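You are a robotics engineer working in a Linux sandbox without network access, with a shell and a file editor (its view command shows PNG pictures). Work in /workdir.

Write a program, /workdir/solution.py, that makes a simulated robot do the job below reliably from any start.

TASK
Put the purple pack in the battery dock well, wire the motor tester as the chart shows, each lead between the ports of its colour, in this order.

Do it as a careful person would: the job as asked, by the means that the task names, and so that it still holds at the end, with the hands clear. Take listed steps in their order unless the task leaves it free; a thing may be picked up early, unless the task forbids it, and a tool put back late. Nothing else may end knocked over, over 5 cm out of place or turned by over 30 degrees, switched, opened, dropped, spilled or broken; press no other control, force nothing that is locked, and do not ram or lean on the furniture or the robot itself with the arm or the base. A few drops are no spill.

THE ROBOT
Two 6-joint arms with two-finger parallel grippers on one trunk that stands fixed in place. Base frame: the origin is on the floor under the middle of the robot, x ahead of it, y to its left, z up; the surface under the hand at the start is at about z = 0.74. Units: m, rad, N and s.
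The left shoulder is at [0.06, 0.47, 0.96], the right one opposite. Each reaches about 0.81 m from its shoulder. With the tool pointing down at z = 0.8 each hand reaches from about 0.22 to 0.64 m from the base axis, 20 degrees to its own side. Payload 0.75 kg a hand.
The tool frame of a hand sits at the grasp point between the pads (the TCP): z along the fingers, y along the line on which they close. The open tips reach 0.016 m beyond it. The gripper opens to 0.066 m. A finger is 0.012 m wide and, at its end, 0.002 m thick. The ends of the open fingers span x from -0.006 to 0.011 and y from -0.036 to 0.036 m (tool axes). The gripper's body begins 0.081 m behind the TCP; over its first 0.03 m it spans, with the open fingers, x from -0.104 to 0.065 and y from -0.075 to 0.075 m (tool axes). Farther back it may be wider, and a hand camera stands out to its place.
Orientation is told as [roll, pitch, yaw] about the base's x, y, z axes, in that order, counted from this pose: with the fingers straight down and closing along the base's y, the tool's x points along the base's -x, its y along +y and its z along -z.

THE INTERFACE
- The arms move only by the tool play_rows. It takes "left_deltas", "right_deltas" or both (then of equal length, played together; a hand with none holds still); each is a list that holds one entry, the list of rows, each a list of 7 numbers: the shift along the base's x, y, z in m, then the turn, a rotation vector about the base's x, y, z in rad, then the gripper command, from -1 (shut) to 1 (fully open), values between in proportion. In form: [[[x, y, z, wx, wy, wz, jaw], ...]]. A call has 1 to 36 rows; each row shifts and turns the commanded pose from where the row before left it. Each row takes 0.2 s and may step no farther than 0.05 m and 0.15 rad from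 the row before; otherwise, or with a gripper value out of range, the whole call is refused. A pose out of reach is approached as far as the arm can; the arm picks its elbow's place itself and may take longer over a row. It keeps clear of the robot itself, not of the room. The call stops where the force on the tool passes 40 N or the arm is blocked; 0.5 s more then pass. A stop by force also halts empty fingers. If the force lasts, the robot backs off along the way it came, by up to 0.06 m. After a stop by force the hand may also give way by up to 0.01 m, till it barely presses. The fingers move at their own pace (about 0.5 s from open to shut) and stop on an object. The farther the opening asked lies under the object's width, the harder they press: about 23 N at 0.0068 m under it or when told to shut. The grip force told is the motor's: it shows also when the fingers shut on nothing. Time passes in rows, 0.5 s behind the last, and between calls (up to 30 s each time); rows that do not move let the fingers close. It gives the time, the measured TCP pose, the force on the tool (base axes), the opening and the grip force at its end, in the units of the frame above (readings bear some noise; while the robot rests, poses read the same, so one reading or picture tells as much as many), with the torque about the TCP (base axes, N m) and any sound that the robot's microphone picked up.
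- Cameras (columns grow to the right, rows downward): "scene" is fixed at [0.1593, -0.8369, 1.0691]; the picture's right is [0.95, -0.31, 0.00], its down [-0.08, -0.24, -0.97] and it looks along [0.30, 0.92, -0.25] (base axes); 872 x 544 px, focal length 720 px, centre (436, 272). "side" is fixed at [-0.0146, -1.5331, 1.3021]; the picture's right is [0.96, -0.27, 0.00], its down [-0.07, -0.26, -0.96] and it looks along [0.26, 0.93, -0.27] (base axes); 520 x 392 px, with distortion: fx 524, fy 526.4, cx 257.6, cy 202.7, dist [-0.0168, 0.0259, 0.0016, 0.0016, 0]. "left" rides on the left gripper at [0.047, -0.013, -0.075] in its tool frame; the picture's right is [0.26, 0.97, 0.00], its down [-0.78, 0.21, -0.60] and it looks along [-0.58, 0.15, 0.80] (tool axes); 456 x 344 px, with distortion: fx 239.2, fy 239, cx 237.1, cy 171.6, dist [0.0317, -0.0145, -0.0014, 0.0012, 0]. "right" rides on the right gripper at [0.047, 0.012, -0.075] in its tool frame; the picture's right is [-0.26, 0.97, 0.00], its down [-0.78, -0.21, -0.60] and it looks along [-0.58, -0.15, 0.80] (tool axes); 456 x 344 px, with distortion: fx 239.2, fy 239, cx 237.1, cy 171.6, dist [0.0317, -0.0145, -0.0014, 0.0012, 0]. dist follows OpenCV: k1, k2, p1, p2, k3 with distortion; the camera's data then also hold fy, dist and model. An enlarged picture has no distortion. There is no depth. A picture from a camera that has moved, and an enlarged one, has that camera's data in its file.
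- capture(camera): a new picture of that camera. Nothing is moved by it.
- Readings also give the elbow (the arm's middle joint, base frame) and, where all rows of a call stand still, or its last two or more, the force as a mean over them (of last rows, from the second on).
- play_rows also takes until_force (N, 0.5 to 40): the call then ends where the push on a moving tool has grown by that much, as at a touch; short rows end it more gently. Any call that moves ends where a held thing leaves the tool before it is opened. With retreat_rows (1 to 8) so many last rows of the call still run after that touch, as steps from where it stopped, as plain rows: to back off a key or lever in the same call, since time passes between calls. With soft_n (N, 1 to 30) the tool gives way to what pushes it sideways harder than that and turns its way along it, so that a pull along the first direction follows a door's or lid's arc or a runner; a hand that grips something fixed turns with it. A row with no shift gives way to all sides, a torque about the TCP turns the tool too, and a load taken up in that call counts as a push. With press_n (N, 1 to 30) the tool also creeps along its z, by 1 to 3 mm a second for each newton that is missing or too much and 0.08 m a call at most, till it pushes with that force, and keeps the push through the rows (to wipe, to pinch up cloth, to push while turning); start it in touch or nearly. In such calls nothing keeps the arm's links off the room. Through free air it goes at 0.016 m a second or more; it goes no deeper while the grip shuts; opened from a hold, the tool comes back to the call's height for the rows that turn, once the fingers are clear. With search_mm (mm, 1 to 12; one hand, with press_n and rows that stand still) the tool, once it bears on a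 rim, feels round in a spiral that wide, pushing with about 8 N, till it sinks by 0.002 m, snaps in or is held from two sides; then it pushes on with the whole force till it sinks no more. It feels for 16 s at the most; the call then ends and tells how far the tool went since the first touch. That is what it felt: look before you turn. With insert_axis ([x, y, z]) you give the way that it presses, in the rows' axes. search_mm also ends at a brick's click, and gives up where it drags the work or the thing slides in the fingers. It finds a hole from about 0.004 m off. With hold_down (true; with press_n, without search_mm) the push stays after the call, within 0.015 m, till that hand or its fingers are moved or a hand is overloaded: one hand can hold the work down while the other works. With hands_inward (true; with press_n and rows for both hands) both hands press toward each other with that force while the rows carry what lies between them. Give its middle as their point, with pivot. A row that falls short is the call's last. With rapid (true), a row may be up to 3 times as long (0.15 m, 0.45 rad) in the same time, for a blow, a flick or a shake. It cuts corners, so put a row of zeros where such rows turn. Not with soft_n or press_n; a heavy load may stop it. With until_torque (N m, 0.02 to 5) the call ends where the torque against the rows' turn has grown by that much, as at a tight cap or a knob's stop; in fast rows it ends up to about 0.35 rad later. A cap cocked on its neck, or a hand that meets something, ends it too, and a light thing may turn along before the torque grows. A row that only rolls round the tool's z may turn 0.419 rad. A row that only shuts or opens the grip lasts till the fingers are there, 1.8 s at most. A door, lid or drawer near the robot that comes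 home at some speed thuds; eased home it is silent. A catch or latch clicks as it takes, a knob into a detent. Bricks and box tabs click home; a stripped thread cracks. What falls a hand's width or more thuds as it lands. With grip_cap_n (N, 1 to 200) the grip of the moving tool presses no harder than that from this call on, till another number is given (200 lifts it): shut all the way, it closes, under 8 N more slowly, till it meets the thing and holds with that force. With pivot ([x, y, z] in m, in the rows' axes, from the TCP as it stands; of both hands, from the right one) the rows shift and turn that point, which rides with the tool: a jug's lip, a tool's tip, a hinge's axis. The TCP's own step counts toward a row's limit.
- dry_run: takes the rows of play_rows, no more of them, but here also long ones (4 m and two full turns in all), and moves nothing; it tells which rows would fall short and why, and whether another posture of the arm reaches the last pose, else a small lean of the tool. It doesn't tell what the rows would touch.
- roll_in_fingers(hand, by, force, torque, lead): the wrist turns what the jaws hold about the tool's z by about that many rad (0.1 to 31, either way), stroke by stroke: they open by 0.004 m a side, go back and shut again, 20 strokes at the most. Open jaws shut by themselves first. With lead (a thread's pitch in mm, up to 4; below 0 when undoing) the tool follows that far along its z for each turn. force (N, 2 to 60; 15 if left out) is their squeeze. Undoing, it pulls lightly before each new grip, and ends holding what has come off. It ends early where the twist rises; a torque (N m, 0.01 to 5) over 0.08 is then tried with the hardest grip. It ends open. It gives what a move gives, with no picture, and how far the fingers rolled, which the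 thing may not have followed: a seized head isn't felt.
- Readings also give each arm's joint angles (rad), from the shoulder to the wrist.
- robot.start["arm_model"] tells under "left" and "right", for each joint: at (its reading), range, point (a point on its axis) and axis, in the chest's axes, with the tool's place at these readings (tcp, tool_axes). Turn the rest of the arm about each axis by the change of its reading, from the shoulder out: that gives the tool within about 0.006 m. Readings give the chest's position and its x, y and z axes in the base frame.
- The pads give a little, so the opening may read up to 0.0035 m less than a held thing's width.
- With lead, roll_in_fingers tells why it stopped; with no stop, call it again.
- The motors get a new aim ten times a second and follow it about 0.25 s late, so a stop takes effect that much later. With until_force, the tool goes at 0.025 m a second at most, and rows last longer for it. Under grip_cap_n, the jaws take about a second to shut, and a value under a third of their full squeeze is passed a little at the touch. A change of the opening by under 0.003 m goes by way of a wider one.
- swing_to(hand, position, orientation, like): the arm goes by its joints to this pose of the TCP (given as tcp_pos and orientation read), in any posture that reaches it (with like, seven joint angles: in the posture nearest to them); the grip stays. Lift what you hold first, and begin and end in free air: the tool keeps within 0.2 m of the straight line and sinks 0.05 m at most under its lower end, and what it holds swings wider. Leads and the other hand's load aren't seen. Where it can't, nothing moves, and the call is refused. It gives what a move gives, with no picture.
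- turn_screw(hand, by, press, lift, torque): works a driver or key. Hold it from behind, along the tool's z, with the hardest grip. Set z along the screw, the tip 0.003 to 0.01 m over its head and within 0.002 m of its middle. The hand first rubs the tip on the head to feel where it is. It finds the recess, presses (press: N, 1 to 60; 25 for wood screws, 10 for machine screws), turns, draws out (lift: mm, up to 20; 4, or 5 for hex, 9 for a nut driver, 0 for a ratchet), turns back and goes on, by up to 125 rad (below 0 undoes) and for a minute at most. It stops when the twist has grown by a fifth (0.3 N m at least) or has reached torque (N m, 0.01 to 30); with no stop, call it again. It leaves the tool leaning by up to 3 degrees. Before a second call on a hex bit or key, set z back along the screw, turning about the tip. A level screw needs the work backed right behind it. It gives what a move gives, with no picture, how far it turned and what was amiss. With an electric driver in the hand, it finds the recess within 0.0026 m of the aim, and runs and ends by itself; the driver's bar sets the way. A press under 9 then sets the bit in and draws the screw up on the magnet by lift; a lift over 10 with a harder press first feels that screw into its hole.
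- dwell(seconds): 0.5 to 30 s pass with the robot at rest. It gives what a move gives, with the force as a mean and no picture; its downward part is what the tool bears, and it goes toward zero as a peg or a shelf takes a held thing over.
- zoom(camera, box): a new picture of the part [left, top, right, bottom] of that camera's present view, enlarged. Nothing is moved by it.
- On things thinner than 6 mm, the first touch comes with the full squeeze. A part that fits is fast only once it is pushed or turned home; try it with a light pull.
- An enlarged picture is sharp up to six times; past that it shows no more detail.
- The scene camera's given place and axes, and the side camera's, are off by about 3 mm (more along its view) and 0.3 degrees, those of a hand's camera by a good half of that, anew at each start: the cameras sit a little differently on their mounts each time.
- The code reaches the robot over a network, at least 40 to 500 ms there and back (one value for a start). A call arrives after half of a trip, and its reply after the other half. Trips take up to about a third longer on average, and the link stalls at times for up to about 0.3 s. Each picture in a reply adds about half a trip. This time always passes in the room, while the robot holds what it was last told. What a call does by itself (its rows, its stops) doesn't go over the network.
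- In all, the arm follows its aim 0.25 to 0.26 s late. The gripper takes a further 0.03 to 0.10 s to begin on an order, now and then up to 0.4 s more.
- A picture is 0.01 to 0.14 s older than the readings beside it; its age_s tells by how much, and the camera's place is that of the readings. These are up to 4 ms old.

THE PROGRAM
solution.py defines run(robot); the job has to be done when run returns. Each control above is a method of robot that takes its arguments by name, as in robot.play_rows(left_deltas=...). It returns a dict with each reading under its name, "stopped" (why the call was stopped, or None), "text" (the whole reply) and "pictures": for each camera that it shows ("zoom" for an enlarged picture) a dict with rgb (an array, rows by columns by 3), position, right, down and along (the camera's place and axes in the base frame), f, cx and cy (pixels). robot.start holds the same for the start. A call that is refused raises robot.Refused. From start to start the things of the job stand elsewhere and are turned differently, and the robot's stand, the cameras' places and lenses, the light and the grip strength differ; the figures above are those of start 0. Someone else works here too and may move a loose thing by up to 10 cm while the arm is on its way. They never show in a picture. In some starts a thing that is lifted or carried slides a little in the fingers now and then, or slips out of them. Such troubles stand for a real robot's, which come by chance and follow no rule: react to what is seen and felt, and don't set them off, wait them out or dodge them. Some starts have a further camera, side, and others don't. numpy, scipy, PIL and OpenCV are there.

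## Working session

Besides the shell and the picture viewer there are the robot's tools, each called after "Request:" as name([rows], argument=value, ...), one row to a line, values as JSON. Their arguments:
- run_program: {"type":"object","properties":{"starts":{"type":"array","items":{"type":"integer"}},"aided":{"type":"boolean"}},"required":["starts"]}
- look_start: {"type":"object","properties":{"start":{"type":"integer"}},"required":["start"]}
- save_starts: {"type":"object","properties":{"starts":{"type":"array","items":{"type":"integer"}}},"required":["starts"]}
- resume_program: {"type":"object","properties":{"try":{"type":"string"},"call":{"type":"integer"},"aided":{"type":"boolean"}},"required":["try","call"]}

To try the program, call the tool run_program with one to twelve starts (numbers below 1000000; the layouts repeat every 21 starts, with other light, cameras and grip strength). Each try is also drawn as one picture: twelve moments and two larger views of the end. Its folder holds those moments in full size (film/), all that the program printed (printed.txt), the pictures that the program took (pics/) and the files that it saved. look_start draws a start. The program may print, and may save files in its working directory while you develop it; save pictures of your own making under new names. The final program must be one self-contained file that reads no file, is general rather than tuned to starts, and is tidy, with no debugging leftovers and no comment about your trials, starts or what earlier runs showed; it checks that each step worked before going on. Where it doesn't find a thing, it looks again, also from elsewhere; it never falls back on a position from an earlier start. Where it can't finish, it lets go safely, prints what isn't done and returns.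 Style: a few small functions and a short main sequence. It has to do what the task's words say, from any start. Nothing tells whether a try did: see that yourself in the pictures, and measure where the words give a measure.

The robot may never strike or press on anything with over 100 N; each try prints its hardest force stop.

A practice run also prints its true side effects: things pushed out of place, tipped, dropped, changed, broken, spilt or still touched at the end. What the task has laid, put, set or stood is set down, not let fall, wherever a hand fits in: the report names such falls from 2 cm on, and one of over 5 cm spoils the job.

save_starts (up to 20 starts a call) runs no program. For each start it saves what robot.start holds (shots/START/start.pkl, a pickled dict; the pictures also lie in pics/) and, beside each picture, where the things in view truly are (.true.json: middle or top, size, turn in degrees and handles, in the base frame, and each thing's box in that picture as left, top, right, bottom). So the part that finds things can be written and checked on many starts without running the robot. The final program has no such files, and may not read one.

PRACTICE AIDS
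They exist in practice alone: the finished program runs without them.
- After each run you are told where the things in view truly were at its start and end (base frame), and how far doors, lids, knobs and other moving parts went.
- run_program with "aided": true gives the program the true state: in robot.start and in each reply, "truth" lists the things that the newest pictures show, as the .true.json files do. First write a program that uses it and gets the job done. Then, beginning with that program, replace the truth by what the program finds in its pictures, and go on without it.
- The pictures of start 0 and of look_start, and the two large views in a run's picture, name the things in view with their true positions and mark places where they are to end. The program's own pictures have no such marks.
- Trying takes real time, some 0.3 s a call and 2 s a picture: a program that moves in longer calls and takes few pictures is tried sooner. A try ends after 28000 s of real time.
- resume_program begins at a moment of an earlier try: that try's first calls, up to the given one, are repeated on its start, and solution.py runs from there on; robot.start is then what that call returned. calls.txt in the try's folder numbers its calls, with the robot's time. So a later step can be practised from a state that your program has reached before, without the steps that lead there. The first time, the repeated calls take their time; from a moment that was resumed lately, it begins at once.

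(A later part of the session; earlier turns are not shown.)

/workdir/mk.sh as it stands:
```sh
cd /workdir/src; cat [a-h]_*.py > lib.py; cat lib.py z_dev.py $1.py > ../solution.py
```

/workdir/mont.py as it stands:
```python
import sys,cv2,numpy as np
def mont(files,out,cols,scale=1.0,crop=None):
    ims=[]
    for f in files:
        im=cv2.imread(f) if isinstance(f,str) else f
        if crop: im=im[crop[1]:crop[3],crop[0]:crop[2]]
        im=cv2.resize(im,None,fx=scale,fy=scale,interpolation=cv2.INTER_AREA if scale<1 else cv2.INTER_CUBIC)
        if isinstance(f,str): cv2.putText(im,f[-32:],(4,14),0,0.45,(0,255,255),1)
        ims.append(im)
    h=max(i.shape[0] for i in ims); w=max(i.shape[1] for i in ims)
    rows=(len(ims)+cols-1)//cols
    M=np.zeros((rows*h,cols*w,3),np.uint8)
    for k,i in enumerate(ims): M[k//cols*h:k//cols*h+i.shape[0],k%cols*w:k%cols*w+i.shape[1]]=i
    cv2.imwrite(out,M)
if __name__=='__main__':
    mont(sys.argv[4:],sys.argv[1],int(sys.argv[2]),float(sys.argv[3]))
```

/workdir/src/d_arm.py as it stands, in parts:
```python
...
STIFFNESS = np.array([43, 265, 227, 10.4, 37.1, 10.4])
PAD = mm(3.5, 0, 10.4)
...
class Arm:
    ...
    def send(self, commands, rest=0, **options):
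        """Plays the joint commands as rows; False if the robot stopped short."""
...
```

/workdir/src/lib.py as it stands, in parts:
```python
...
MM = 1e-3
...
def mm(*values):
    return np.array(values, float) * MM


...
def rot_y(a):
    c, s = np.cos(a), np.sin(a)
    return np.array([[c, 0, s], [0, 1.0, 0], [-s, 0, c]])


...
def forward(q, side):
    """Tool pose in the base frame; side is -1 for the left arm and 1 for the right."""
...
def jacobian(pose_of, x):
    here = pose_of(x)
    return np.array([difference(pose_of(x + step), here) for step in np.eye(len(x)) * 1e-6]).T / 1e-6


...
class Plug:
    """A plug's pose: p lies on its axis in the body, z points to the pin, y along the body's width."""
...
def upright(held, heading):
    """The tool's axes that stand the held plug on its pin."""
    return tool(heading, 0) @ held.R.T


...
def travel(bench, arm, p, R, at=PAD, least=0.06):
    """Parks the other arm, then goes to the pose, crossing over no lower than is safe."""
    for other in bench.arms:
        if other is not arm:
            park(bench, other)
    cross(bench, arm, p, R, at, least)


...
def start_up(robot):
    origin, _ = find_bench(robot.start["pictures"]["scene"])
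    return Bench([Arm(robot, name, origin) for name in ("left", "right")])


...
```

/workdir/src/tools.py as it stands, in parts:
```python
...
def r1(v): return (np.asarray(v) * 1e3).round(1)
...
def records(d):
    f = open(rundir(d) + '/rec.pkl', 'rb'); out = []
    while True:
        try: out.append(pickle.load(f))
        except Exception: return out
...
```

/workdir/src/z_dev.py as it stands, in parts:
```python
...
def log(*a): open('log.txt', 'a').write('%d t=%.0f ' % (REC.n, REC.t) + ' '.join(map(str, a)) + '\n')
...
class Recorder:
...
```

```bash
cd /workdir; cut -c1-90 runs/014_start1/log.txt | awk '{$2="";print}' | sed 's/nudge to \[[^]]*\]//; s/push 0.0 to \[[^]]*\]/P/; s/F \[.*//' | paste - - - - - | head -30; cat > src/t_lag.py <<'E'
from tools import *
for r in records(sys.argv[1]):
    if r['kind']=='follow' and int(sys.argv[2])<=r['n']<=int(sys.argv[3]):
        P=r['path']; w=P[-1]-P[-2]; lag=(r['command']-r['q']-r['load'])*1e3; sh=(P[-1]-r['q'])*1e3
        print(r['n'],len(P),r['push'],' | '.join('%6.1f %5.1f %5.1f'%(a*1e3,b,c) for a,b,c in zip(P[-1]-P[0],lag,sh)),r1(r['err']))
E
cd src; python3 t_lag.py 014_1 0 24
```

```text
2  == port 48 282	5  move off [1.0 -1.9 0.7]	6   off [0.0 0.9 -0.6]	7   off [-0.1 -0.3 0.2]	8   off [0.0 -0.6 0.5]
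9  P off [-0.6 0.2 -0.6] 	10  move off [-0.7 0.9 -3.0]	11   off [-0.2 -0.1 0.7]	12   off [1.7 -0.4 1.9]	13   off [1.5 0.1 2.8]
14  P off [-0.4 -1.0 0.0] 	15  move off [-0.7 0.5 0.4]	16   off [-0.6 -1.3 1.4]	17   off [2.2 0.2 2.1]	18   off [-1.3 -0.8 -0.7]
19  P off [-0.5 1.0 -1.0] 	20  move off [-0.8 0.5 -3.8]	21   off [-0.5 0.1 -1.0]	22   off [-0.8 -0.2 0.2]	23   off [-0.7 0.9 -0.2]
24  P off [-0.4 -0.9 -0.3] 	24  == port -48 212	26  move off [0.0 0.6 -0.5]	27   off [-0.9 1.7 -1.4]	28   off [0.2 -1.2 1.1]
29   off [0.2 0.6 -0.3]	30  P off [0.7 1.2 0.3] 	31  move off [-2.3 -2.5 1.4]	32   off [0.5 1.1 -0.9]	33   off [-1.2 0.2 -1.6]
34   off [-1.0 0.7 -1.1]	35  P off [-1.0 0.4 -0.2] 	36  move off [0.6 4.0 -2.4]	37   off [-0.7 0.8 0.3]	38   off [0.7 0.1 0.7]
39   off [-0.9 0.3 -1.4]	40  P off [-1.3 0.1 -0.1] 	41  move off [1.0 2.1 -0.2]	42   off [1.1 0.3 2.2]	43   off [0.6 -0.2 0.0]
44   off [-1.4 0.9 -2.0]	45  P off [-1.6 0.3 0.1] 	45  == port 18 92	48  move off [0.1 0.4 1.0]	49   off [0.8 1.1 -0.0]
50   off [-0.3 0.2 -0.6]	51   off [0.2 0.3 1.0]	52  P off [0.2 0.4 0.9] 	53  move off [1.9 -1.9 -2.7]	54   off [-0.4 -0.8 -1.0]
55   off [-1.3 -1.3 -2.5]	56   off [-1.3 -1.2 -0.9]	57  P off [-0.5 0.4 0.8] 	58  move off [2.8 0.6 4.7]	59   off [0.3 0.0 1.1]
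60   off [0.4 -1.2 0.0]	61   off [0.2 0.3 0.8]	62  P off [0.2 -0.8 1.4] 	63  move off [-0.3 1.0 -1.1]	64   off [-0.0 0.8 1.0]
65   off [-0.5 -0.7 -1.2]	66   off [-0.1 -0.5 -0.7]	67  P off [0.4 0.7 1.9] 	67  == port -35 0	69  move off [-0.1 1.5 0.1]
70   off [-0.8 0.5 0.1]	71   off [0.2 -0.4 -0.6]	72   off [-0.9 -0.2 -0.7]	73  P off [-0.8 0.4 -0.4] 	74  move off [-0.2 -1.9 -3.2]
75   off [1.0 -0.7 0.6]	76   off [-0.8 1.0 0.3]	77   off [-1.8 0.4 -1.7]	78  P off [0.4 -0.3 0.8] 	79  move off [0.9 -1.8 0.3]
80   off [0.2 1.2 2.3]	81   off [-0.5 -1.6 -1.5]	82   off [-0.5 -0.1 0.1]	83  P off [-0.5 -0.1 1.1] 	84  move off [-0.3 -0.1 -0.6]
85   off [0.2 1.7 1.6]	86   off [0.2 -0.3 1.2]	87   off [0.9 -0.4 0.8]	88  P off [-1.4 0.1 0.3] 	
3 9 None -410.2  -6.3  -1.8 | -566.2  -5.7   3.2 |  663.8   9.6   1.6 |    0.3  -0.4   1.7 | -117.0  -2.7  -6.2 | -405.0  -8.7  -3.7 [-1.  -0.4  1.3]
4 13 None -242.4  -5.0  -1.8 |  432.5  15.2   2.3 |  114.5   2.6  -5.4 | -1162.0  -5.2  -2.2 | -999.3  -4.0  -0.5 |  692.9   5.6   0.6 [-1.9  0.  -0.8]
5 5 None   -4.0  -5.5  -1.0 |   27.6  12.9  -2.1 |   -1.1  -7.5   5.4 |  -52.0  -3.6   0.4 |  -13.2  -2.2   1.5 |   56.0   1.2  -4.0 [ 1.  -1.9  0.7]
6 2 None    0.0  -3.7   0.2 |    3.7  11.7  -1.5 |    0.0  -5.0   1.3 |    7.1  -0.7  -2.8 |    6.1  -0.9  -4.2 |   -9.3  -3.6   1.1 [ 0.   0.9 -0.6]
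7 2 None    0.0  -3.6   0.1 |    2.5  12.2   0.4 |    0.0  -4.3   0.7 |   -4.0  -8.4  -4.6 |   -5.0  -2.6   0.5 |    2.9   6.4   3.0 [-0.1 -0.3  0.2]
8 2 None    0.0  -3.7  -0.1 |    3.4  13.0   0.9 |    0.0  -3.9   0.4 |   -6.7  -7.9  -2.1 |    0.0  -1.1   1.1 |    5.7   1.9  -2.9 [ 0.  -0.6  0.5]
9 2 0    0.0  -4.3  -0.6 |   10.0  12.3  -0.6 |    0.0  -3.2   0.7 |  -15.6 -13.1  -6.3 |   -1.5  -5.0  -2.1 |   12.7  12.5   9.1 [-0.6  0.2 -0.6]
10 2 None    2.9   6.3   1.8 |  -18.5 -14.9  -3.9 |    0.5   2.9  -0.3 |   11.1  -7.1  -7.9 |    1.8   4.0   2.6 |  -11.0   4.8   9.1 [-0.7  0.9 -3. ]
11 2 None    1.5   4.6  -1.5 |    0.0  -9.4   1.0 |    0.0   1.1  -0.2 |  -13.9  -4.5   2.3 |    0.0  -1.0  -2.8 |   15.6   7.3   3.8 [-0.2 -0.1  0.7]
12 2 None   -5.9  -3.4   2.0 |    0.0  -9.0   0.5 |    8.1   6.6   3.7 |  -11.2  -3.6   2.2 |  -19.2   0.2   3.0 |   17.2   4.0  -1.1 [ 1.8 -0.5  1.7]
13 2 None    0.0  -2.5  -0.2 |    0.0  -8.9   0.1 |   12.3  13.6   7.3 |  -22.6 -10.7  -5.9 |   -8.0  -8.8  -7.3 |   23.5   9.2   4.6 [1.7 0.  2.4]
14 2 0    0.0  -2.0   0.3 |   11.9  14.5   1.6 |    0.0   6.2  -3.5 |   -1.3  -1.4   6.0 |   -5.0   3.2   8.0 |    2.7   3.6  -3.1 [-0.4 -1.1  0. ]
15 2 None    2.4   6.2   1.5 |  -14.6 -10.6   3.9 |   -9.5 -12.5  -4.5 |   42.0  -6.2  -4.0 |   31.7   6.5   4.0 |  -44.7   4.2   4.3 [-0.7  0.5  0.4]
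16 2 None   -9.3  -6.4  -2.8 |    0.0  -7.0   0.3 |    0.0  -5.6   2.7 |   21.9  -9.0  -6.8 |  -24.3  -8.0  -3.3 |  -22.7   5.9   4.9 [-0.5 -1.3  0.7]
17 2 None    0.0  -2.8   1.5 |    7.7  13.6   0.7 |    0.0  -4.2   1.5 |  -19.8   8.3  15.8 |    3.1   4.9   0.5 |   18.4 -10.4 -17.1 [2.2 0.1 2.1]
18 2 None    8.6   3.4  -2.7 |    7.5  13.2  -0.4 |    0.0  -4.9  -0.8 |  -12.6  -3.7  -3.3 |   16.9   3.3  -1.3 |   13.9   5.5   6.4 [-1.3 -0.8 -0.7]
19 2 0    0.0   1.9  -0.3 |    9.8  11.5  -1.7 |    0.0  -3.4   1.5 |  -30.6 -10.6  -8.7 |    1.3  -1.6  -5.6 |   36.2   7.0   5.1 [-0.5  1.  -1. ]
20 2 None   -0.2  -5.7   0.4 |  -26.1 -17.1  -6.2 |    8.2  12.2  -0.7 |   27.6  -0.9   1.3 |   -2.6  -4.7   1.5 |  -33.5  -6.3  -7.3 [-0.8  0.5 -3.8]
21 2 None    0.0  -4.2   0.2 |   -2.4 -17.5  -1.0 |    0.0   8.1  -0.4 |   -5.9  -5.6  -3.8 |   -1.3  -4.8   0.7 |    0.8   2.2   0.3 [-0.5  0.1 -1. ]
22 2 None   -2.6  -5.7   0.0 |    0.0 -11.1   1.7 |    4.2  11.5  -0.7 |  -13.2 -13.1  -9.6 |   -9.8  -4.2   1.0 |    9.7   4.8   2.7 [-0.8 -0.3  0. ]
23 2 None   -4.5  -5.3   0.4 |    0.0 -10.2   0.8 |    7.7   8.4  -3.2 |  -23.8  -5.4   2.5 |  -15.8  -4.5   0.3 |   16.3   4.0   0.8 [-0.5  0.8 -0.5]
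24 2 0    0.0  -4.2  -0.2 |    9.9  13.0  -0.2 |    0.0   5.6  -0.0 |  -26.8  -8.5  -1.8 |   -5.6  -0.8   3.8 |   31.6   3.7   0.1 [-0.3 -1.  -0.3]
```

```bash
cd /workdir/src; cat > t_tmp.py <<'E'
from tools import *
R=records('014_1')
for r in R:
    if r['kind']=='call' and r['n'] in (1,12,13,14,16,17): print(r['n'],r['name'],r['kw'],{k:v for k,v in r['r'].items() if k.startswith('left') or k.startswith('chest')})
for r in R:
    if r['kind']=='follow' and r['n'] in (5,27,49,70): print(r['q'])
E
python3 t_tmp.py; python3 t_lag.py 014_1 48 67
```

```text
1 swing_to {'hand': 'left', 'position': [0.3230697773379651, 0.14418744056740523, 1.026548287810797], 'orientation': [-0.003711221959313631, -0.002898292171490624, -0.004166449104051069], 'like': [0.8914973358307945, 0.19942052328705673, 0.0, 1.424469745972316, 9.64472416875979e-05, 1.5129945234686593, 0.8873201635446675]} {'left_tcp_pos': [0.3227, 0.1448, 1.0163], 'left_orientation': [0.016, 0.012, -0.004], 'left_contact_force': [0.8, -0.5, 0.2], 'left_wrist_torque': [-0.02, -0.04, -0.02], 'left_finger_gap': 0.0662, 'left_grip_force': 0.1, 'left_joint angles': [0.892, 0.218, 0.0, 1.433, 0.0, 1.511, 0.887], 'left_elbow': [0.1373, 0.3737, 1.2412], 'chest position': [-0.0002, -0.0001, 0.96], 'chest axes': [[1.0, 0.0, 0.0], [0.0, 1.0, 0.0], [0.0, 0.0, 1.0]]}
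12 play_rows {'left_deltas': [[[0.0027, 0.0059, -0.003, -0.0109, 0.0035, 0.0022, -0.6363636363636364], [0, 0, 0, 0, 0, 0, -0.6363636363636364]]]} {'left_tcp_pos': [0.5863, 0.1832, 0.838], 'left_orientation': [-0.019, -0.841, 0.005], 'left_contact_force': [4.3, -4.3, -1.9], 'left_wrist_torque': [0.04, 0.0, 0.04], 'left_finger_gap': 0.0122, 'left_grip_force': 0.0, 'left_joint angles': [0.646, 0.682, 0.0, 1.548, -1.227, 0.482, 1.651], 'left_elbow': [0.2503, 0.3263, 1.1531], "left joints allow a turn about the tool's z of": [4.712, -1.396], 'chest position': [-0.0002, -0.0001, 0.96], 'chest axes': [[1.0, 0.0, 0.0], [0.0, 1.0, 0.0], [0.0, 0.0, 1.0]]}
13 play_rows {'left_deltas': [[[-0.0019, -0.0005, -0.0028, -0.0022, -0.0005, -0.0068, -0.6363636363636364], [0, 0, 0, 0, 0, 0, -0.6363636363636364]]]} {'left_tcp_pos': [0.586, 0.1838, 0.8374], 'left_orientation': [-0.021, -0.845, 0.008], 'left_contact_force': [4.1, -3.1, -0.7], 'left_wrist_torque': [0.04, 0.02, 0.04], 'left_finger_gap': 0.0122, 'left_grip_force': 0.0, 'left_joint angles': [0.646, 0.682, 0.0, 1.553, -1.243, 0.482, 1.67], 'left_elbow': [0.2503, 0.3263, 1.1531], "left joints allow a turn about the tool's z of": [4.712, -1.396], 'chest position': [-0.0002, -0.0001, 0.96], 'chest axes': [[1.0, 0.0, 0.0], [0.0, 1.0, 0.0], [0.0, 0.0, 1.0]]}
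14 play_rows {'left_deltas': [[[-0.0024, 0.0014, -0.0187, 0.0159, 0.0249, 0.0004, -0.6363636363636364]]]} {'left_tcp_pos': [0.5844, 0.1828, 0.8304], 'left_orientation': [-0.021, -0.836, -0.002], 'left_contact_force': [-0.4, 0.2, 2.0], 'left_wrist_torque': [0.01, -0.03, 0.0], 'left_finger_gap': 0.0122, 'left_grip_force': 0.0, 'left_joint angles': [0.646, 0.693, 0.0, 1.557, -1.25, 0.469, 1.676], 'left_elbow': [0.2519, 0.3253, 1.152], "left joints allow a turn about the tool's z of": [4.712, -1.396], 'chest position': [-0.0002, -0.0001, 0.96], 'chest axes': [[1.0, 0.0, 0.0], [0.0, 1.0, 0.0], [0.0, 0.0, 1.0]]}
16 play_rows {'left_deltas': [[[0.0025, 0.0041, -0.0053, -0.0157, 0.0188, -0.01, -0.6363636363636364], [0, 0, 0, 0, 0, 0, -0.6363636363636364]]]} {'left_tcp_pos': [0.5854, 0.1845, 0.8394], 'left_orientation': [-0.023, -0.824, 0.005], 'left_contact_force': [-1.0, 0.9, -1.8], 'left_wrist_torque': [0.03, -0.01, 0.05], 'left_finger_gap': 0.0122, 'left_grip_force': 0.0, 'left_joint angles': [0.639, 0.674, 0.0, 1.55, -1.176, 0.473, 1.599], 'left_elbow': [0.2491, 0.3312, 1.1552], "left joints allow a turn about the tool's z of": [4.538, -1.396], 'chest position': [-0.0002, -0.0001, 0.96], 'chest axes': [[1.0, 0.0, 0.0], [0.0, 1.0, 0.0], [0.0, 0.0, 1.0]]}
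17 play_rows {'left_deltas': [[[-0.0018, 0.0036, -0.0153, 0.0239, 0.0136, 0.0115, -0.6363636363636364], [0, 0, 0, 0, 0, 0, -0.6363636363636364]]]} {'left_tcp_pos': [0.5877, 0.1859, 0.8382], 'left_orientation': [-0.021, -0.836, 0.009], 'left_contact_force': [-1.8, 1.4, 1.5], 'left_wrist_torque': [-0.01, 0.03, -0.01], 'left_finger_gap': 0.0122, 'left_grip_force': 0.1, 'left_joint angles': [0.637, 0.681, 0.0, 1.548, -1.211, 0.476, 1.635], 'left_elbow': [0.2506, 0.3294, 1.156], "left joints allow a turn about the tool's z of": [4.712, -1.396], 'chest position': [-0.0002, -0.0001, 0.96], 'chest axes': [[1.0, 0.0, 0.0], [0.0, 1.0, 0.0], [0.0, 0.0, 1.0]]}
[ 0.648   0.6769  1.5476 -1.213   0.4973  1.6399]
[ 0.7451  0.5282  1.8537 -1.898   0.1754  2.0561]
[ 0.8572  0.9022  1.1088 -0.8339  0.5043  1.1255]
[ 0.9081  0.6749  1.5582 -1.1658  0.6896  1.7739]
48 2 None   -0.7  -5.4   0.7 |   21.5  19.2   2.1 |   -2.3 -14.6  -1.2 |  -36.2  -6.6  -2.2 |  -15.6  -1.3   3.6 |   36.0   5.0   2.6 [0.1 0.4 1. ]
49 2 None    0.0  -3.5   0.7 |    5.0  16.8  -2.2 |    0.0  -9.6   2.3 |   -4.4  -2.4   3.0 |   -0.9   2.1   5.4 |    5.6  -1.7  -5.3 [ 0.8  1.1 -0. ]
50 2 None    0.0  -3.7  -0.1 |    1.5  15.2  -1.8 |    0.0  -6.5   3.1 |    7.1  -5.5  -7.1 |    4.5  -0.4  -2.4 |   -8.3  -3.1   4.5 [-0.3  0.2 -0.6]
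51 2 None    0.0  -3.1   0.6 |    1.7  17.3   1.9 |    0.0  -7.3  -0.8 |   -5.3  -6.0  -1.9 |   -0.8   1.2   2.1 |    2.7   3.8   2.6 [0.2 0.2 1. ]
52 2 0    0.0  -3.2  -0.1 |    9.2  18.1   1.0 |    0.0  -6.8   0.5 |   -9.6  -4.6   0.3 |   -4.6   1.0   1.0 |   11.7   4.5   2.1 [0.2 0.4 0.9]
53 2 None    3.2   5.7   2.8 |  -18.8 -18.7  -7.9 |    8.5   9.9   7.3 |    0.4  -1.2   0.5 |   10.9  -4.6  -5.5 |    0.1  -0.8  -3.2 [ 1.9 -1.9 -2.7]
54 2 None    3.6   6.5   1.1 |   -1.6 -17.7   0.3 |    0.0   3.5  -2.2 |    5.0  -7.2  -5.8 |    0.7  -0.7   0.8 |   -7.2   3.0   8.6 [-0.4 -0.8 -1. ]
55 2 None    0.0   4.1  -0.5 |    0.0 -12.7  -0.2 |    7.0   2.4  -6.8 |  -19.4  -0.9   4.0 |  -12.0   0.9   0.8 |   22.4   3.4   2.5 [-1.2 -1.3 -2.6]
56 2 None    0.0   4.1   0.0 |    0.0 -11.8   0.7 |    0.0  -0.1  -0.6 |  -14.7 -17.9 -14.8 |   -6.1  -4.8  -5.2 |   21.9  23.2  21.1 [-1.2 -1.1 -1.1]
57 2 0    0.0   4.5   0.4 |    0.0 -12.3  -0.5 |   25.2   6.7   3.6 |  -72.7 -15.2  -7.0 |  -35.3  -3.6  -1.7 |   79.9  16.7   5.7 [0.3 0.3 0.6]
58 5 None   -1.1  -4.5   1.0 |   -3.8 -15.0   2.7 |  -35.3  -9.2   5.2 |   82.5   9.6  11.8 |   42.6  -2.2  -1.1 |  -87.4 -14.3 -12.6 [2.8 0.6 4.7]
59 2 None   -1.7  -6.0  -1.4 |    0.0  -9.9   0.5 |   20.4   2.9  -0.2 |   -4.3   5.5  13.7 |  -21.9  -4.1  -2.2 |    5.2  -7.6 -18.6 [0.5 0.1 1. ]
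60 2 None   -2.9  -6.0  -0.1 |    0.0 -10.0  -0.1 |    9.9   1.3  -1.6 |   -3.0   8.8  10.9 |  -16.9  -5.1  -2.2 |   -0.7 -12.5  -5.1 [ 0.6 -1.1 -0.1]
61 2 None    0.0  -3.9   0.2 |    0.0 -10.2  -0.2 |    6.2   2.9   1.4 |   -9.9   3.5   1.3 |  -11.2  -3.9   0.0 |   15.8  -7.5 -10.1 [0.4 0.4 0.5]
62 2 0   -5.4  -5.4   0.6 |    0.0  -9.5   0.7 |   18.8   5.9   3.2 |  -15.5  -4.8  -7.0 |  -31.0  -9.6  -5.7 |    9.2   5.2   6.2 [ 0.6 -0.6  1. ]
63 5 None    9.9   5.5  -0.9 |   11.8  13.0  -4.2 |  -63.7  -4.4   5.4 |   74.1  -2.9  -6.0 |   75.2  -2.4  -0.8 |  -82.2  -1.2   8.4 [-0.3  1.  -1.1]
64 2 None    0.0   3.9  -0.0 |    1.5  14.1   0.7 |    0.0  -2.0   1.7 |   -5.8  -2.8  -5.0 |    3.6  -0.8   1.1 |    8.3   5.0   6.0 [-0.   0.8  0.9]
65 2 None    0.0   4.2   0.4 |    4.5  13.2  -0.9 |    0.0  -1.7   0.4 |   -5.7  -7.0  -6.9 |    0.8  -4.8  -3.4 |    7.4   5.0   3.3 [-0.5 -0.7 -1.2]
66 2 None    0.0   3.2  -0.7 |    1.6  11.9  -1.4 |    0.0  -0.9   0.8 |   -7.1  -0.9   2.2 |   -5.3  -7.6  -3.7 |    4.2   0.3  -2.8 [-0.1 -0.5 -0.7]
67 2 0    0.0   3.0  -0.2 |    6.9  14.6   2.5 |    0.0  -1.1  -0.2 |   -9.9   0.4   2.5 |   -6.9  -4.1   1.5 |   10.5  -1.5  -3.4 [0.4 0.7 1.9]
```

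```bash
cd /workdir/src; cat > t_lag2.py <<'E'
from tools import *
R=records(sys.argv[1]); C={r['n']:r for r in R if r['kind']=='call'}
for r in R:
    if r['kind']=='follow' and int(sys.argv[2])<=r['n']<=int(sys.argv[3]):
        h=r['hand']; side=-1 if h=='left' else 1; c=C[r['n']]['r']; J=jacobian(lambda q:forward(q,side),r['q'])
        tau=J.T@np.r_[c[h+'_contact_force'],c[h+'_wrist_torque']]; lf=-tau/STIFFNESS*1e3
        P=r['path']; lag=(r['command']-r['q']-r['load'])*1e3; off=lag-lf
        print(r['n'],len(P),' | '.join('%5.0f %5.1f %5.1f'%(a*1e3,b,c) for a,b,c in zip(P[-1]-P[0],lf,off)),(J@off).round(1))
E
python3 t_lag2.py 014_1 3 24;python3 t_lag2.py 014_1 48 67
```

```text
3 9  -410  -5.1  -1.2 |  -566   0.5  -6.2 |   664   4.6   5.1 |     0 -26.6  26.1 |  -117  13.8 -16.5 |  -405  -3.8  -4.9 [-0.8  5.1 -0.  31.2 -3.7  1.2]
4 13  -242  -2.0  -2.9 |   433   2.5  12.7 |   115   3.4  -0.8 | -1162  13.1 -18.2 |  -999   3.4  -7.4 |   693  -0.4   6.0 [ 1.1  0.7 -5.9  9.5  0.7 -9.2]
5 5    -4  -4.5  -1.0 |    28   2.7  10.1 |    -1  -2.1  -5.4 |   -52 -10.7   7.1 |   -13  -8.1   5.8 |    56  -1.3   2.5 [ 0.3  1.4 -4.5  0.4  6.8 11.3]
6 2     0   9.1 -12.8 |     4   0.2  11.5 |     0  -5.3   0.2 |     7 -22.1  21.3 |     6 -14.4  13.5 |    -9  -2.3  -1.3 [ 1.1 10.4 -8.3  3.7 18.8 34.9]
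7 2     0  18.4 -22.0 |     2   1.5  10.7 |     0  -3.6  -0.7 |    -4  -7.1  -1.3 |    -5 -17.8  15.2 |     3   2.3   4.1 [ 5.6 15.2 -5.8 14.   6.4 35.2]
8 2     0  -7.0   3.3 |     3   1.3  11.7 |     0  -2.4  -1.5 |    -7 -11.7   3.7 |     0  -6.2   5.0 |     6   0.2   1.7 [-1.9 -0.1 -6.6  5.9  9.6  3.9]
9 2     0  19.3 -23.6 |    10   2.2  10.1 |     0  -2.6  -0.6 |   -16  -4.9  -8.2 |    -2 -16.6  11.7 |    13   1.6  11.0 [ 6.5 15.3 -5.  10.6  2.7 34.5]
10 2     3  -0.7   7.0 |   -19  -4.0 -10.9 |     0   1.3   1.6 |    11   0.3  -7.5 |     2  10.3  -6.3 |   -11  -3.4   8.3 [ -0.9  -5.5   6.3 -11.3 -10.6 -10.7]
11 2     1 -12.1  16.7 |     0  -4.6  -4.8 |     0  -0.5   1.6 |   -14  -6.3   1.8 |     0  10.4 -11.4 |    16   1.5   5.8 [ -5.  -11.1   2.  -15.   -0.9 -20.2]
12 2    -6 -23.0  19.6 |     0  -1.6  -7.4 |     8   5.3   1.3 |   -11  15.9 -19.5 |   -19  20.6 -20.4 |    17   0.3   3.7 [ -4.3 -14.8   5.1  -7.7 -12.4 -44.2]
13 2     0  -9.7   7.2 |     0   0.7  -9.5 |    12   5.9   7.7 |   -23  21.1 -31.8 |    -8  13.8 -22.5 |    24   0.3   9.0 [ -1.5  -7.8   4.8  -2.7 -14.3 -37.7]
14 2     0  -0.2  -1.8 |    12   4.3  10.2 |     0   2.6   3.6 |    -1  12.2 -13.6 |    -5  -1.8   5.1 |     3   0.8   2.8 [-0.6  3.3 -6.4 18.1  4.2 -1.1]
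15 2     2   9.4  -3.2 |   -15  -3.3  -7.3 |   -10  -2.6  -9.8 |    42 -12.2   6.0 |    32  -2.3   8.8 |   -45  -1.6   5.7 [  3.8   1.1   7.4 -12.4 -11.3  17.2]
16 2    -9   5.5 -11.9 |     0  -4.7  -2.4 |     0  -4.8  -0.9 |    22 -18.4   9.4 |   -24  -6.2  -1.9 |   -23  -1.1   7.0 [  3.3   5.6   1.1 -14.3   2.   21. ]
17 2     0   5.1  -7.9 |     8   2.2  11.4 |     0  -0.9  -3.3 |   -20  -2.9  11.2 |     3  -6.9  11.7 |    18  -0.1 -10.3 [ 1.4  6.8 -6.3 13.2 11.  16.6]
18 2     9   3.9  -0.5 |     7   1.4  11.8 |     0  -2.7  -2.3 |   -13 -10.8   7.1 |    17  -8.4  11.8 |    14  -0.9   6.4 [-0.8  3.1 -6.5  4.5 10.1 17.8]
19 2     0  15.9 -13.9 |    10   2.0   9.5 |     0  -3.1  -0.3 |   -31 -12.2   1.6 |     1 -13.7  12.1 |    36  -2.4   9.4 [ 3.1 10.4 -5.4  5.7  6.8 30.2]
20 2    -0 -14.4   8.7 |   -26  -4.0 -13.1 |     8   3.1   9.1 |    28   8.7  -9.6 |    -3  18.0 -22.7 |   -33  -0.6  -5.8 [ -3.1  -8.3   4.9  -7.4  -6.1 -35.2]
21 2     0  -3.3  -0.9 |    -2  -4.3 -13.1 |     0   1.1   7.0 |    -6   4.8 -10.4 |    -1   9.9 -14.7 |     1   2.3  -0.1 [  0.3  -2.1   5.8  -6.9  -8.7 -16.4]
22 2    -3 -13.0   7.3 |     0  -2.2  -8.9 |     4   4.1   7.4 |   -13  11.1 -24.2 |   -10  16.4 -20.6 |    10  -1.9   6.7 [ -1.8  -7.3   4.   -4.5 -10.9 -33. ]
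23 2    -4 -17.0  11.7 |     0  -2.1  -8.2 |     8   4.3   4.1 |   -24  12.3 -17.7 |   -16  17.4 -21.9 |    16   0.8   3.3 [ -2.9 -10.4   4.2  -8.3  -9.2 -36.7]
24 2     0   1.9  -6.1 |    10   2.7  10.3 |     0   1.4   4.2 |   -27   9.3 -17.8 |    -6  -3.0   2.2 |    32   2.3   1.4 [ 0.7  5.  -6.3 20.   3.1 -2.6]
48 2    -1  11.9 -17.3 |    21  -0.9  20.2 |    -2  -5.2  -9.4 |   -36  -7.7   1.1 |   -16 -21.1  19.8 |    36   4.4   0.6 [  8.1 -12.3 -11.2 -21.3  12.1 -31.4]
49 2     0  18.6 -22.1 |     5   0.5  16.3 |     0  -5.6  -4.0 |    -4 -12.1   9.7 |    -1 -24.7  26.8 |     6  -4.3   2.7 [  9.2 -16.5 -11.7 -20.8  20.7 -46. ]
50 2     0   8.5 -12.2 |     1   1.2  14.0 |     0  -4.7  -1.8 |     7 -13.6   8.0 |     4 -19.8  19.4 |    -8  -4.0   0.9 [  4.3 -10.5 -10.5 -17.8  17.7 -29. ]
51 2     0   4.8  -7.9 |     2   2.5  14.8 |     0   0.1  -7.4 |    -5   2.5  -8.4 |    -1  -6.1   7.3 |     3  -0.0   3.9 [  4.4  -5.4  -7.  -13.1   1.6 -11.8]
52 2     0   8.0 -11.2 |     9   6.6  11.5 |     0   1.3  -8.1 |   -10   9.7 -14.3 |    -5  -9.9  10.9 |    12   1.1   3.5 [  6.7  -7.4  -4.3 -16.5  -4.5 -14.6]
53 2     3  -6.5  12.1 |   -19  -3.7 -14.9 |     8   3.1   6.8 |     0   4.4  -5.5 |    11  19.2 -23.8 |     0  -1.0   0.3 [ -5.3  10.5   9.2  20.1 -13.9  30.2]
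54 2     4  -7.6  14.1 |    -2  -5.5 -12.2 |     0  -0.4   3.9 |     5 -10.3   3.1 |     1  11.4 -12.1 |    -7  -4.6   7.6 [-6.5  9.7  7.2 22.1 -3.9 15.7]
55 2     0  -6.9  11.0 |     0  -1.5 -11.2 |     7   4.8  -2.3 |   -19  11.0 -11.9 |   -12  19.9 -19.1 |    22   0.5   2.9 [ -3.1  10.4  10.4  19.  -19.7  27.1]
56 2     0  -9.3  13.4 |     0  -4.0  -7.8 |     0  -0.8   0.7 |   -15  -1.2 -16.7 |    -6   6.9 -11.7 |    22   6.8  16.4 [ -4.6   9.1   6.8  15.4 -14.   17.5]
57 2     0  -6.8  11.4 |     0  -1.5 -10.8 |    25   4.5   2.2 |   -73   7.3 -22.5 |   -35  18.8 -22.4 |    80  -2.9  19.6 [ -3.8  10.2   9.1  23.  -18.3  24.6]
58 5    -1  -7.1   2.6 |    -4  -6.6  -8.5 |   -35  -4.9  -4.4 |    83 -22.6  32.2 |    43  -2.6   0.4 |   -87  -2.8 -11.5 [-2.1  3.4  5.3 20.4 10.9 -3.5]
59 2    -2  -9.3   3.3 |     0  -3.3  -6.6 |    20   2.7   0.1 |    -4   6.4  -0.9 |   -22  16.4 -20.5 |     5   3.4 -11.0 [ -1.2   6.1   5.7  11.2 -11.4  25. ]
60 2    -3 -27.6  21.6 |     0  -2.2  -7.8 |    10   4.6  -3.3 |    -3   4.5   4.3 |   -17  25.1 -30.2 |    -1   0.7 -13.2 [ -9.5  17.9   8.1  23.  -12.9  49.1]
61 2     0 -19.9  16.0 |     0  -2.2  -8.0 |     6   3.5  -0.7 |   -10   4.9  -1.4 |   -11  19.8 -23.6 |    16   2.9 -10.3 [ -6.9  13.3   7.2  15.2 -13.1  39.7]
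62 2    -5 -10.2   4.8 |     0   0.4  -9.9 |    19   5.2   0.7 |   -15   9.7 -14.5 |   -31  17.9 -27.5 |     9  -1.3   6.6 [ -1.2   8.2   8.9  22.5 -17.8  26.2]
63 5    10  30.7 -25.2 |    12   2.6  10.3 |   -64  -3.3  -1.1 |    74   3.9  -6.8 |    75 -23.4  21.0 |   -82  -0.7  -0.6 [ 11.6 -17.3  -7.5 -26.5   5.9 -35.8]
64 2     0   9.2  -5.3 |     2   4.2   9.9 |     0  -0.5  -1.6 |    -6   5.7  -8.5 |     4 -10.7   9.9 |     8   3.8   1.2 [  2.6  -5.3  -6.2 -17.6   2.2  -9.2]
65 2     0  21.7 -17.4 |     5   0.1  13.1 |     0  -5.0   3.3 |    -6 -11.6   4.7 |     1 -22.9  18.1 |     7  -6.4  11.4 [  6.2 -13.8 -11.7 -14.7  20.7 -39. ]
66 2     0  18.2 -15.1 |     2   0.2  11.7 |     0  -1.9   1.0 |    -7   4.3  -5.3 |    -5 -12.3   4.7 |     4   2.5  -2.1 [  6.3  -9.8  -8.2 -17.5   5.1 -14.5]
67 2     0  18.8 -15.8 |     7   3.3  11.3 |     0   1.1  -2.2 |   -10  14.5 -14.2 |    -7  -7.1   3.0 |    10   2.5  -4.0 [  7.8  -9.4  -6.  -20.2  -4.1  -9.2]
```

```bash
cd /workdir/src; cat > x3.py <<'E'
def run(robot):
    robot = Recorder(robot); bench = start_up(robot)
    held = Plug('blue', PAD, rot_y(np.radians(48))); arm = bench.arms[0]; arm.opening = 0.012
    travel(bench, arm, mm(48, 282, 90), upright(held, 0), at=held.tip, least=.09)
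    q0 = arm.q
    def go(d, rest=0, n=1):
        arm.send([arm.command + np.array(d) * MM * (k + 1) / n for k in range(n)], rest); log(r1(arm.command - q0), r1(arm.q - q0), r1(arm.command - arm.q))
    for d, rest in (([0, 0, 0, 0, 2, 0], 0), ([0, 0, 0, 4, 0, -4], 0), ([0, 0, 2.5, 0, 0, 0], 0), ([0, 0, 0, 4, 0, -4], 1)):
        log('==', d, rest)
        for s in (1, -1):
            for k in range(12): go(np.array(d) * s, rest)
    log('== rest')
    for k in range(3): go(np.zeros(6), 4)
    log('== rows')
    for k in range(6): go([0, 0, 0, 12, 0, -12], 0, 6)
E
sh ../mk.sh x3
```

```text
(no output)
```

Request:
run_program(starts=[1], aided=true)

```text
start 1: the program ran to its end; ended at 100 s after 109 calls; force stops 0; side effects: none; picture: runs/015_start1/film.png
truly, at the start (base frame, m): purple pack middle [0.521, -0.236, 0.752], turned -72.0 degrees; battery dock well top [0.542, -0.102, 0.744], turned -90.0 degrees; blue lead middle [0.454, 0.181, 0.743]; blue plug middle [0.442, 0.296, 0.746], turned 6.0 degrees; blue plug middle [0.457, 0.064, 0.746], turned -175.0 degrees; yellow lead middle [0.44, -0.174, 0.743]; yellow plug middle [0.428, -0.058, 0.746], turned 4.0 degrees; yellow plug middle [0.446, -0.29, 0.746], turned -176.0 degrees; orange lead middle [0.395, 0.206, 0.743]; orange plug middle [0.384, 0.322, 0.746], turned 3.0 degrees; orange plug middle [0.401, 0.089, 0.746], turned -176.0 degrees; white lead middle [0.341, -0.053, 0.743]; white plug middle [0.293, 0.05, 0.744], turned 23.0 degrees; white plug middle [0.383, -0.159, 0.744], turned -157.0 degrees; red lead middle [0.395, 0.309, 0.745]; red plug middle [0.387, 0.42, 0.746], turned 11.0 degrees
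truly, at the end (base frame, m): purple pack middle [0.521, -0.236, 0.752], turned -72.0 degrees; battery dock well top [0.542, -0.102, 0.744], turned -90.0 degrees; blue lead middle [0.454, 0.181, 0.743]; blue plug middle [0.442, 0.296, 0.746], turned 6.0 degrees; blue plug middle [0.457, 0.064, 0.746], turned -175.0 degrees; yellow lead middle [0.44, -0.174, 0.743]; yellow plug middle [0.428, -0.058, 0.746], turned 4.0 degrees; yellow plug middle [0.446, -0.29, 0.746], turned -176.0 degrees; orange lead middle [0.395, 0.206, 0.743]; orange plug middle [0.384, 0.322, 0.746], turned 3.0 degrees; orange plug middle [0.401, 0.089, 0.746], turned -176.0 degrees; white lead middle [0.341, -0.053, 0.743]; white plug middle [0.293, 0.05, 0.744], turned 23.0 degrees; white plug middle [0.383, -0.159, 0.744], turned -157.0 degrees; red lead middle [0.395, 0.309, 0.745]; red plug middle [0.387, 0.42, 0.746], turned 11.0 degrees
```

```bash
cd /workdir; cut -d' ' -f3- runs/015_start1/log.txt | sed 's/\] \[/|/g' | cut -d'|' -f1,3 | awk -F'|' '{print (NF>1? $2 : $1)}' | paste - - - 
```

```text
== [0, 0, 0, 0, 2, 0] 0	-5.7 -8.6 -19.2 -2.0 -0.3 -0.9]	-5.5 -9.1 -18.5 -1.1 3.0 -0.1]
-5.4 -9.9 -17.9 -0.0 2.4 -2.6]	-5.6 -10.2 -17.2 1.4 3.3 -3.6]	-3.8 -10.3 -17.6 6.6 6.1 -7.7]
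-3.7 -10.1 -17.0 -2.9 -2.8 -0.5]	-3.7 -10.3 -16.7 -1.4 -0.9 -1.6]	-3.7 -10.5 -16.2 -1.5 0.3 -1.4]
-3.2 -10.2 -16.5 -1.5 4.2 -1.1]	-3.3 -10.7 -15.3 -1.8 -0.4 -1.8]	-3.0 -10.6 -15.3 2.7 2.4 -7.6]
-3.4 -11.1 -14.6 4.2 2.6 -8.9]	-3.5 -11.2 -14.4 4.1 0.5 -8.9]	-3.4 -11.6 -13.9 4.1 -1.5 -8.8]
-3.4 -11.4 -13.9 4.0 -3.6 -8.7]	-3.5 -11.7 -13.5 4.0 -5.6 -8.6]	-3.4 -11.7 -13.7 -2.7 3.2 -2.9]
-3.6 -12.1 -13.0 -2.8 2.3 -2.9]	-3.2 -12.0 -13.4 -3.5 2.2 -2.2]	-3.1 -12.1 -13.1 -3.5 0.2 -2.1]
-3.4 -12.2 -12.7 -3.6 -4.0 -2.1]	-3.3 -12.7 -11.3 -6.6 -7.7 -0.0]	-2.3 -12.7 -11.2 -2.2 -0.1 1.4]
-2.3 -12.7 -11.2 -2.2 -2.1 1.4]	== [0, 0, 0, 4, 0, -4] 0	-2.1 -12.8 -10.9 1.8 -2.0 -2.5]
-2.7 -13.5 -10.1 4.7 -4.4 -7.1]	-2.3 -13.1 -10.9 -3.0 -2.7 -1.7]	-2.2 -13.3 -10.6 1.0 -2.7 -5.6]
-2.1 -13.5 -10.1 5.8 -2.7 -10.0]	-2.3 -13.7 -9.5 -1.4 -3.3 -4.2]	-2.4 -14.0 -8.9 -1.8 -4.0 -5.8]
-2.3 -14.2 -8.6 2.2 -3.9 -9.7]	-2.2 -13.6 -9.3 0.3 -2.6 -0.3]	-2.3 -13.7 -9.1 4.3 -2.3 -4.3]
-2.2 -14.1 -8.8 -7.6 -1.7 6.9]	-1.9 -13.9 -8.9 -5.6 -1.2 3.4]	-2.2 -14.6 -8.0 -9.5 -3.0 7.2]
-1.9 -14.2 -8.6 -7.6 -1.0 9.1]	-1.9 -14.5 -7.9 -11.8 -1.1 13.4]	-1.6 -14.4 -8.5 -15.2 -0.0 16.7]
-1.5 -14.7 -8.2 -19.1 0.1 20.7]	-1.9 -14.1 -8.3 -7.6 -1.3 1.1]	-1.8 -14.3 -8.1 -11.6 -1.2 5.2]
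-1.9 -14.5 -7.6 -7.2 -0.2 4.6]	-2.1 -14.8 -7.3 -4.5 -1.3 3.9]	-2.1 -14.8 -7.3 -8.5 -1.3 7.9]
-2.0 -14.9 -7.3 -12.4 -1.3 11.8]	-2.1 -15.1 -7.0 -16.4 -1.3 15.8]	== [0, 0, 2.5, 0, 0, 0] 0
-1.6 -15.4 -4.6 -16.2 0.0 15.8]	-1.8 -15.6 -2.3 -9.5 1.5 7.0]	-1.1 -14.6 -0.7 -6.1 3.4 3.9]
-1.0 -15.4 -1.3 -3.5 2.6 2.9]	-1.6 -15.0 -2.6 -0.4 -0.9 0.9]	-1.7 -15.2 -0.3 4.3 -0.6 -3.4]
-1.0 -15.0 -3.6 11.9 2.7 -10.6]	-1.3 -15.8 -2.5 -8.1 2.2 6.8]	-1.2 -15.9 -0.3 -4.7 2.6 5.9]
-1.3 -15.6 -2.3 2.4 2.2 -2.9]	-1.1 -15.5 -1.8 8.8 4.8 -8.8]	-0.9 -15.0 -2.5 -7.1 4.5 4.3]
-0.6 -14.7 -5.4 -14.5 3.7 13.6]	-0.9 -15.2 -7.5 -6.3 2.5 6.2]	-0.8 -15.1 -10.2 -6.2 2.6 6.2]
-0.6 -15.0 -12.9 -7.0 3.3 7.7]	-0.9 -15.9 -14.0 -9.9 0.5 8.2]	-0.9 -15.7 -16.1 -5.8 0.9 3.4]
-0.9 -16.1 -14.6 -10.3 1.0 6.8]	-0.9 -15.4 -15.4 -11.2 0.9 8.7]	-1.2 -15.7 -17.2 -7.4 0.4 3.9]
-0.7 -15.7 -17.1 -9.5 1.2 5.2]	-0.7 -16.4 -13.5 -10.9 -1.5 6.2]	-0.6 -16.4 -14.2 -12.3 -2.0 8.3]
== [0, 0, 0, 4, 0, -4] 1	-0.4 -16.0 -14.5 -6.3 -0.3 2.7]	-0.5 -16.1 -13.7 2.5 -1.0 -8.7]
-0.6 -16.2 -13.3 6.4 -1.1 -12.5]	-0.7 -16.6 -12.7 10.3 -1.3 -16.3]	-0.7 -16.8 -12.1 -17.7 -0.3 14.4]
-0.3 -16.2 -12.7 -13.2 1.6 10.0]	-0.6 -16.8 -11.6 -7.5 0.4 5.6]	-0.2 -16.7 -11.7 -3.1 2.0 1.3]
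-0.4 -16.0 -12.0 7.6 1.7 -9.0]	-0.4 -16.0 -12.0 11.6 1.7 -13.0]	-1.2 -17.0 -10.8 -9.5 -1.9 4.3]
-1.1 -17.0 -10.6 -5.6 -1.9 0.5]	-1.2 -17.0 -10.1 -9.7 -2.0 4.7]	-1.2 -17.0 -9.7 -17.6 -3.3 13.6]
-0.8 -17.3 -8.5 -12.7 -2.1 9.1]	-0.9 -17.4 -8.3 -16.7 -2.2 13.1]	-0.8 -17.3 -8.2 -22.0 -1.7 17.0]
-0.7 -17.5 -8.3 1.5 -0.8 -1.4]	-0.7 -17.5 -8.3 -2.5 -0.8 2.6]	-0.6 -17.7 -8.0 -6.5 -0.8 6.7]
-0.5 -17.8 -7.6 -13.5 -1.3 11.4]	-0.6 -17.6 -7.7 -17.4 -0.8 15.9]	-0.6 -16.9 -7.3 -6.7 1.7 4.3]
-0.6 -16.9 -7.4 -12.1 1.0 9.4]	== rest	-0.6 -16.9 -7.4 -12.1 1.0 9.4]
-0.3 -17.0 -7.6 -12.0 1.3 9.4]	-0.3 -16.8 -7.9 -11.8 1.5 9.2]	== rows
-0.1 -16.6 -8.5 6.0 3.2 -9.6]	-0.4 -17.4 -8.2 -11.6 -1.4 10.3]	-0.1 -17.4 -8.2 2.7 0.2 -2.1]
0.2 -17.2 -8.3 -8.1 -2.3 4.3]	-0.1 -16.8 -8.2 -11.6 -1.3 10.9]	0.0 -18.2 -6.7 -9.4 -5.0 6.2]
```

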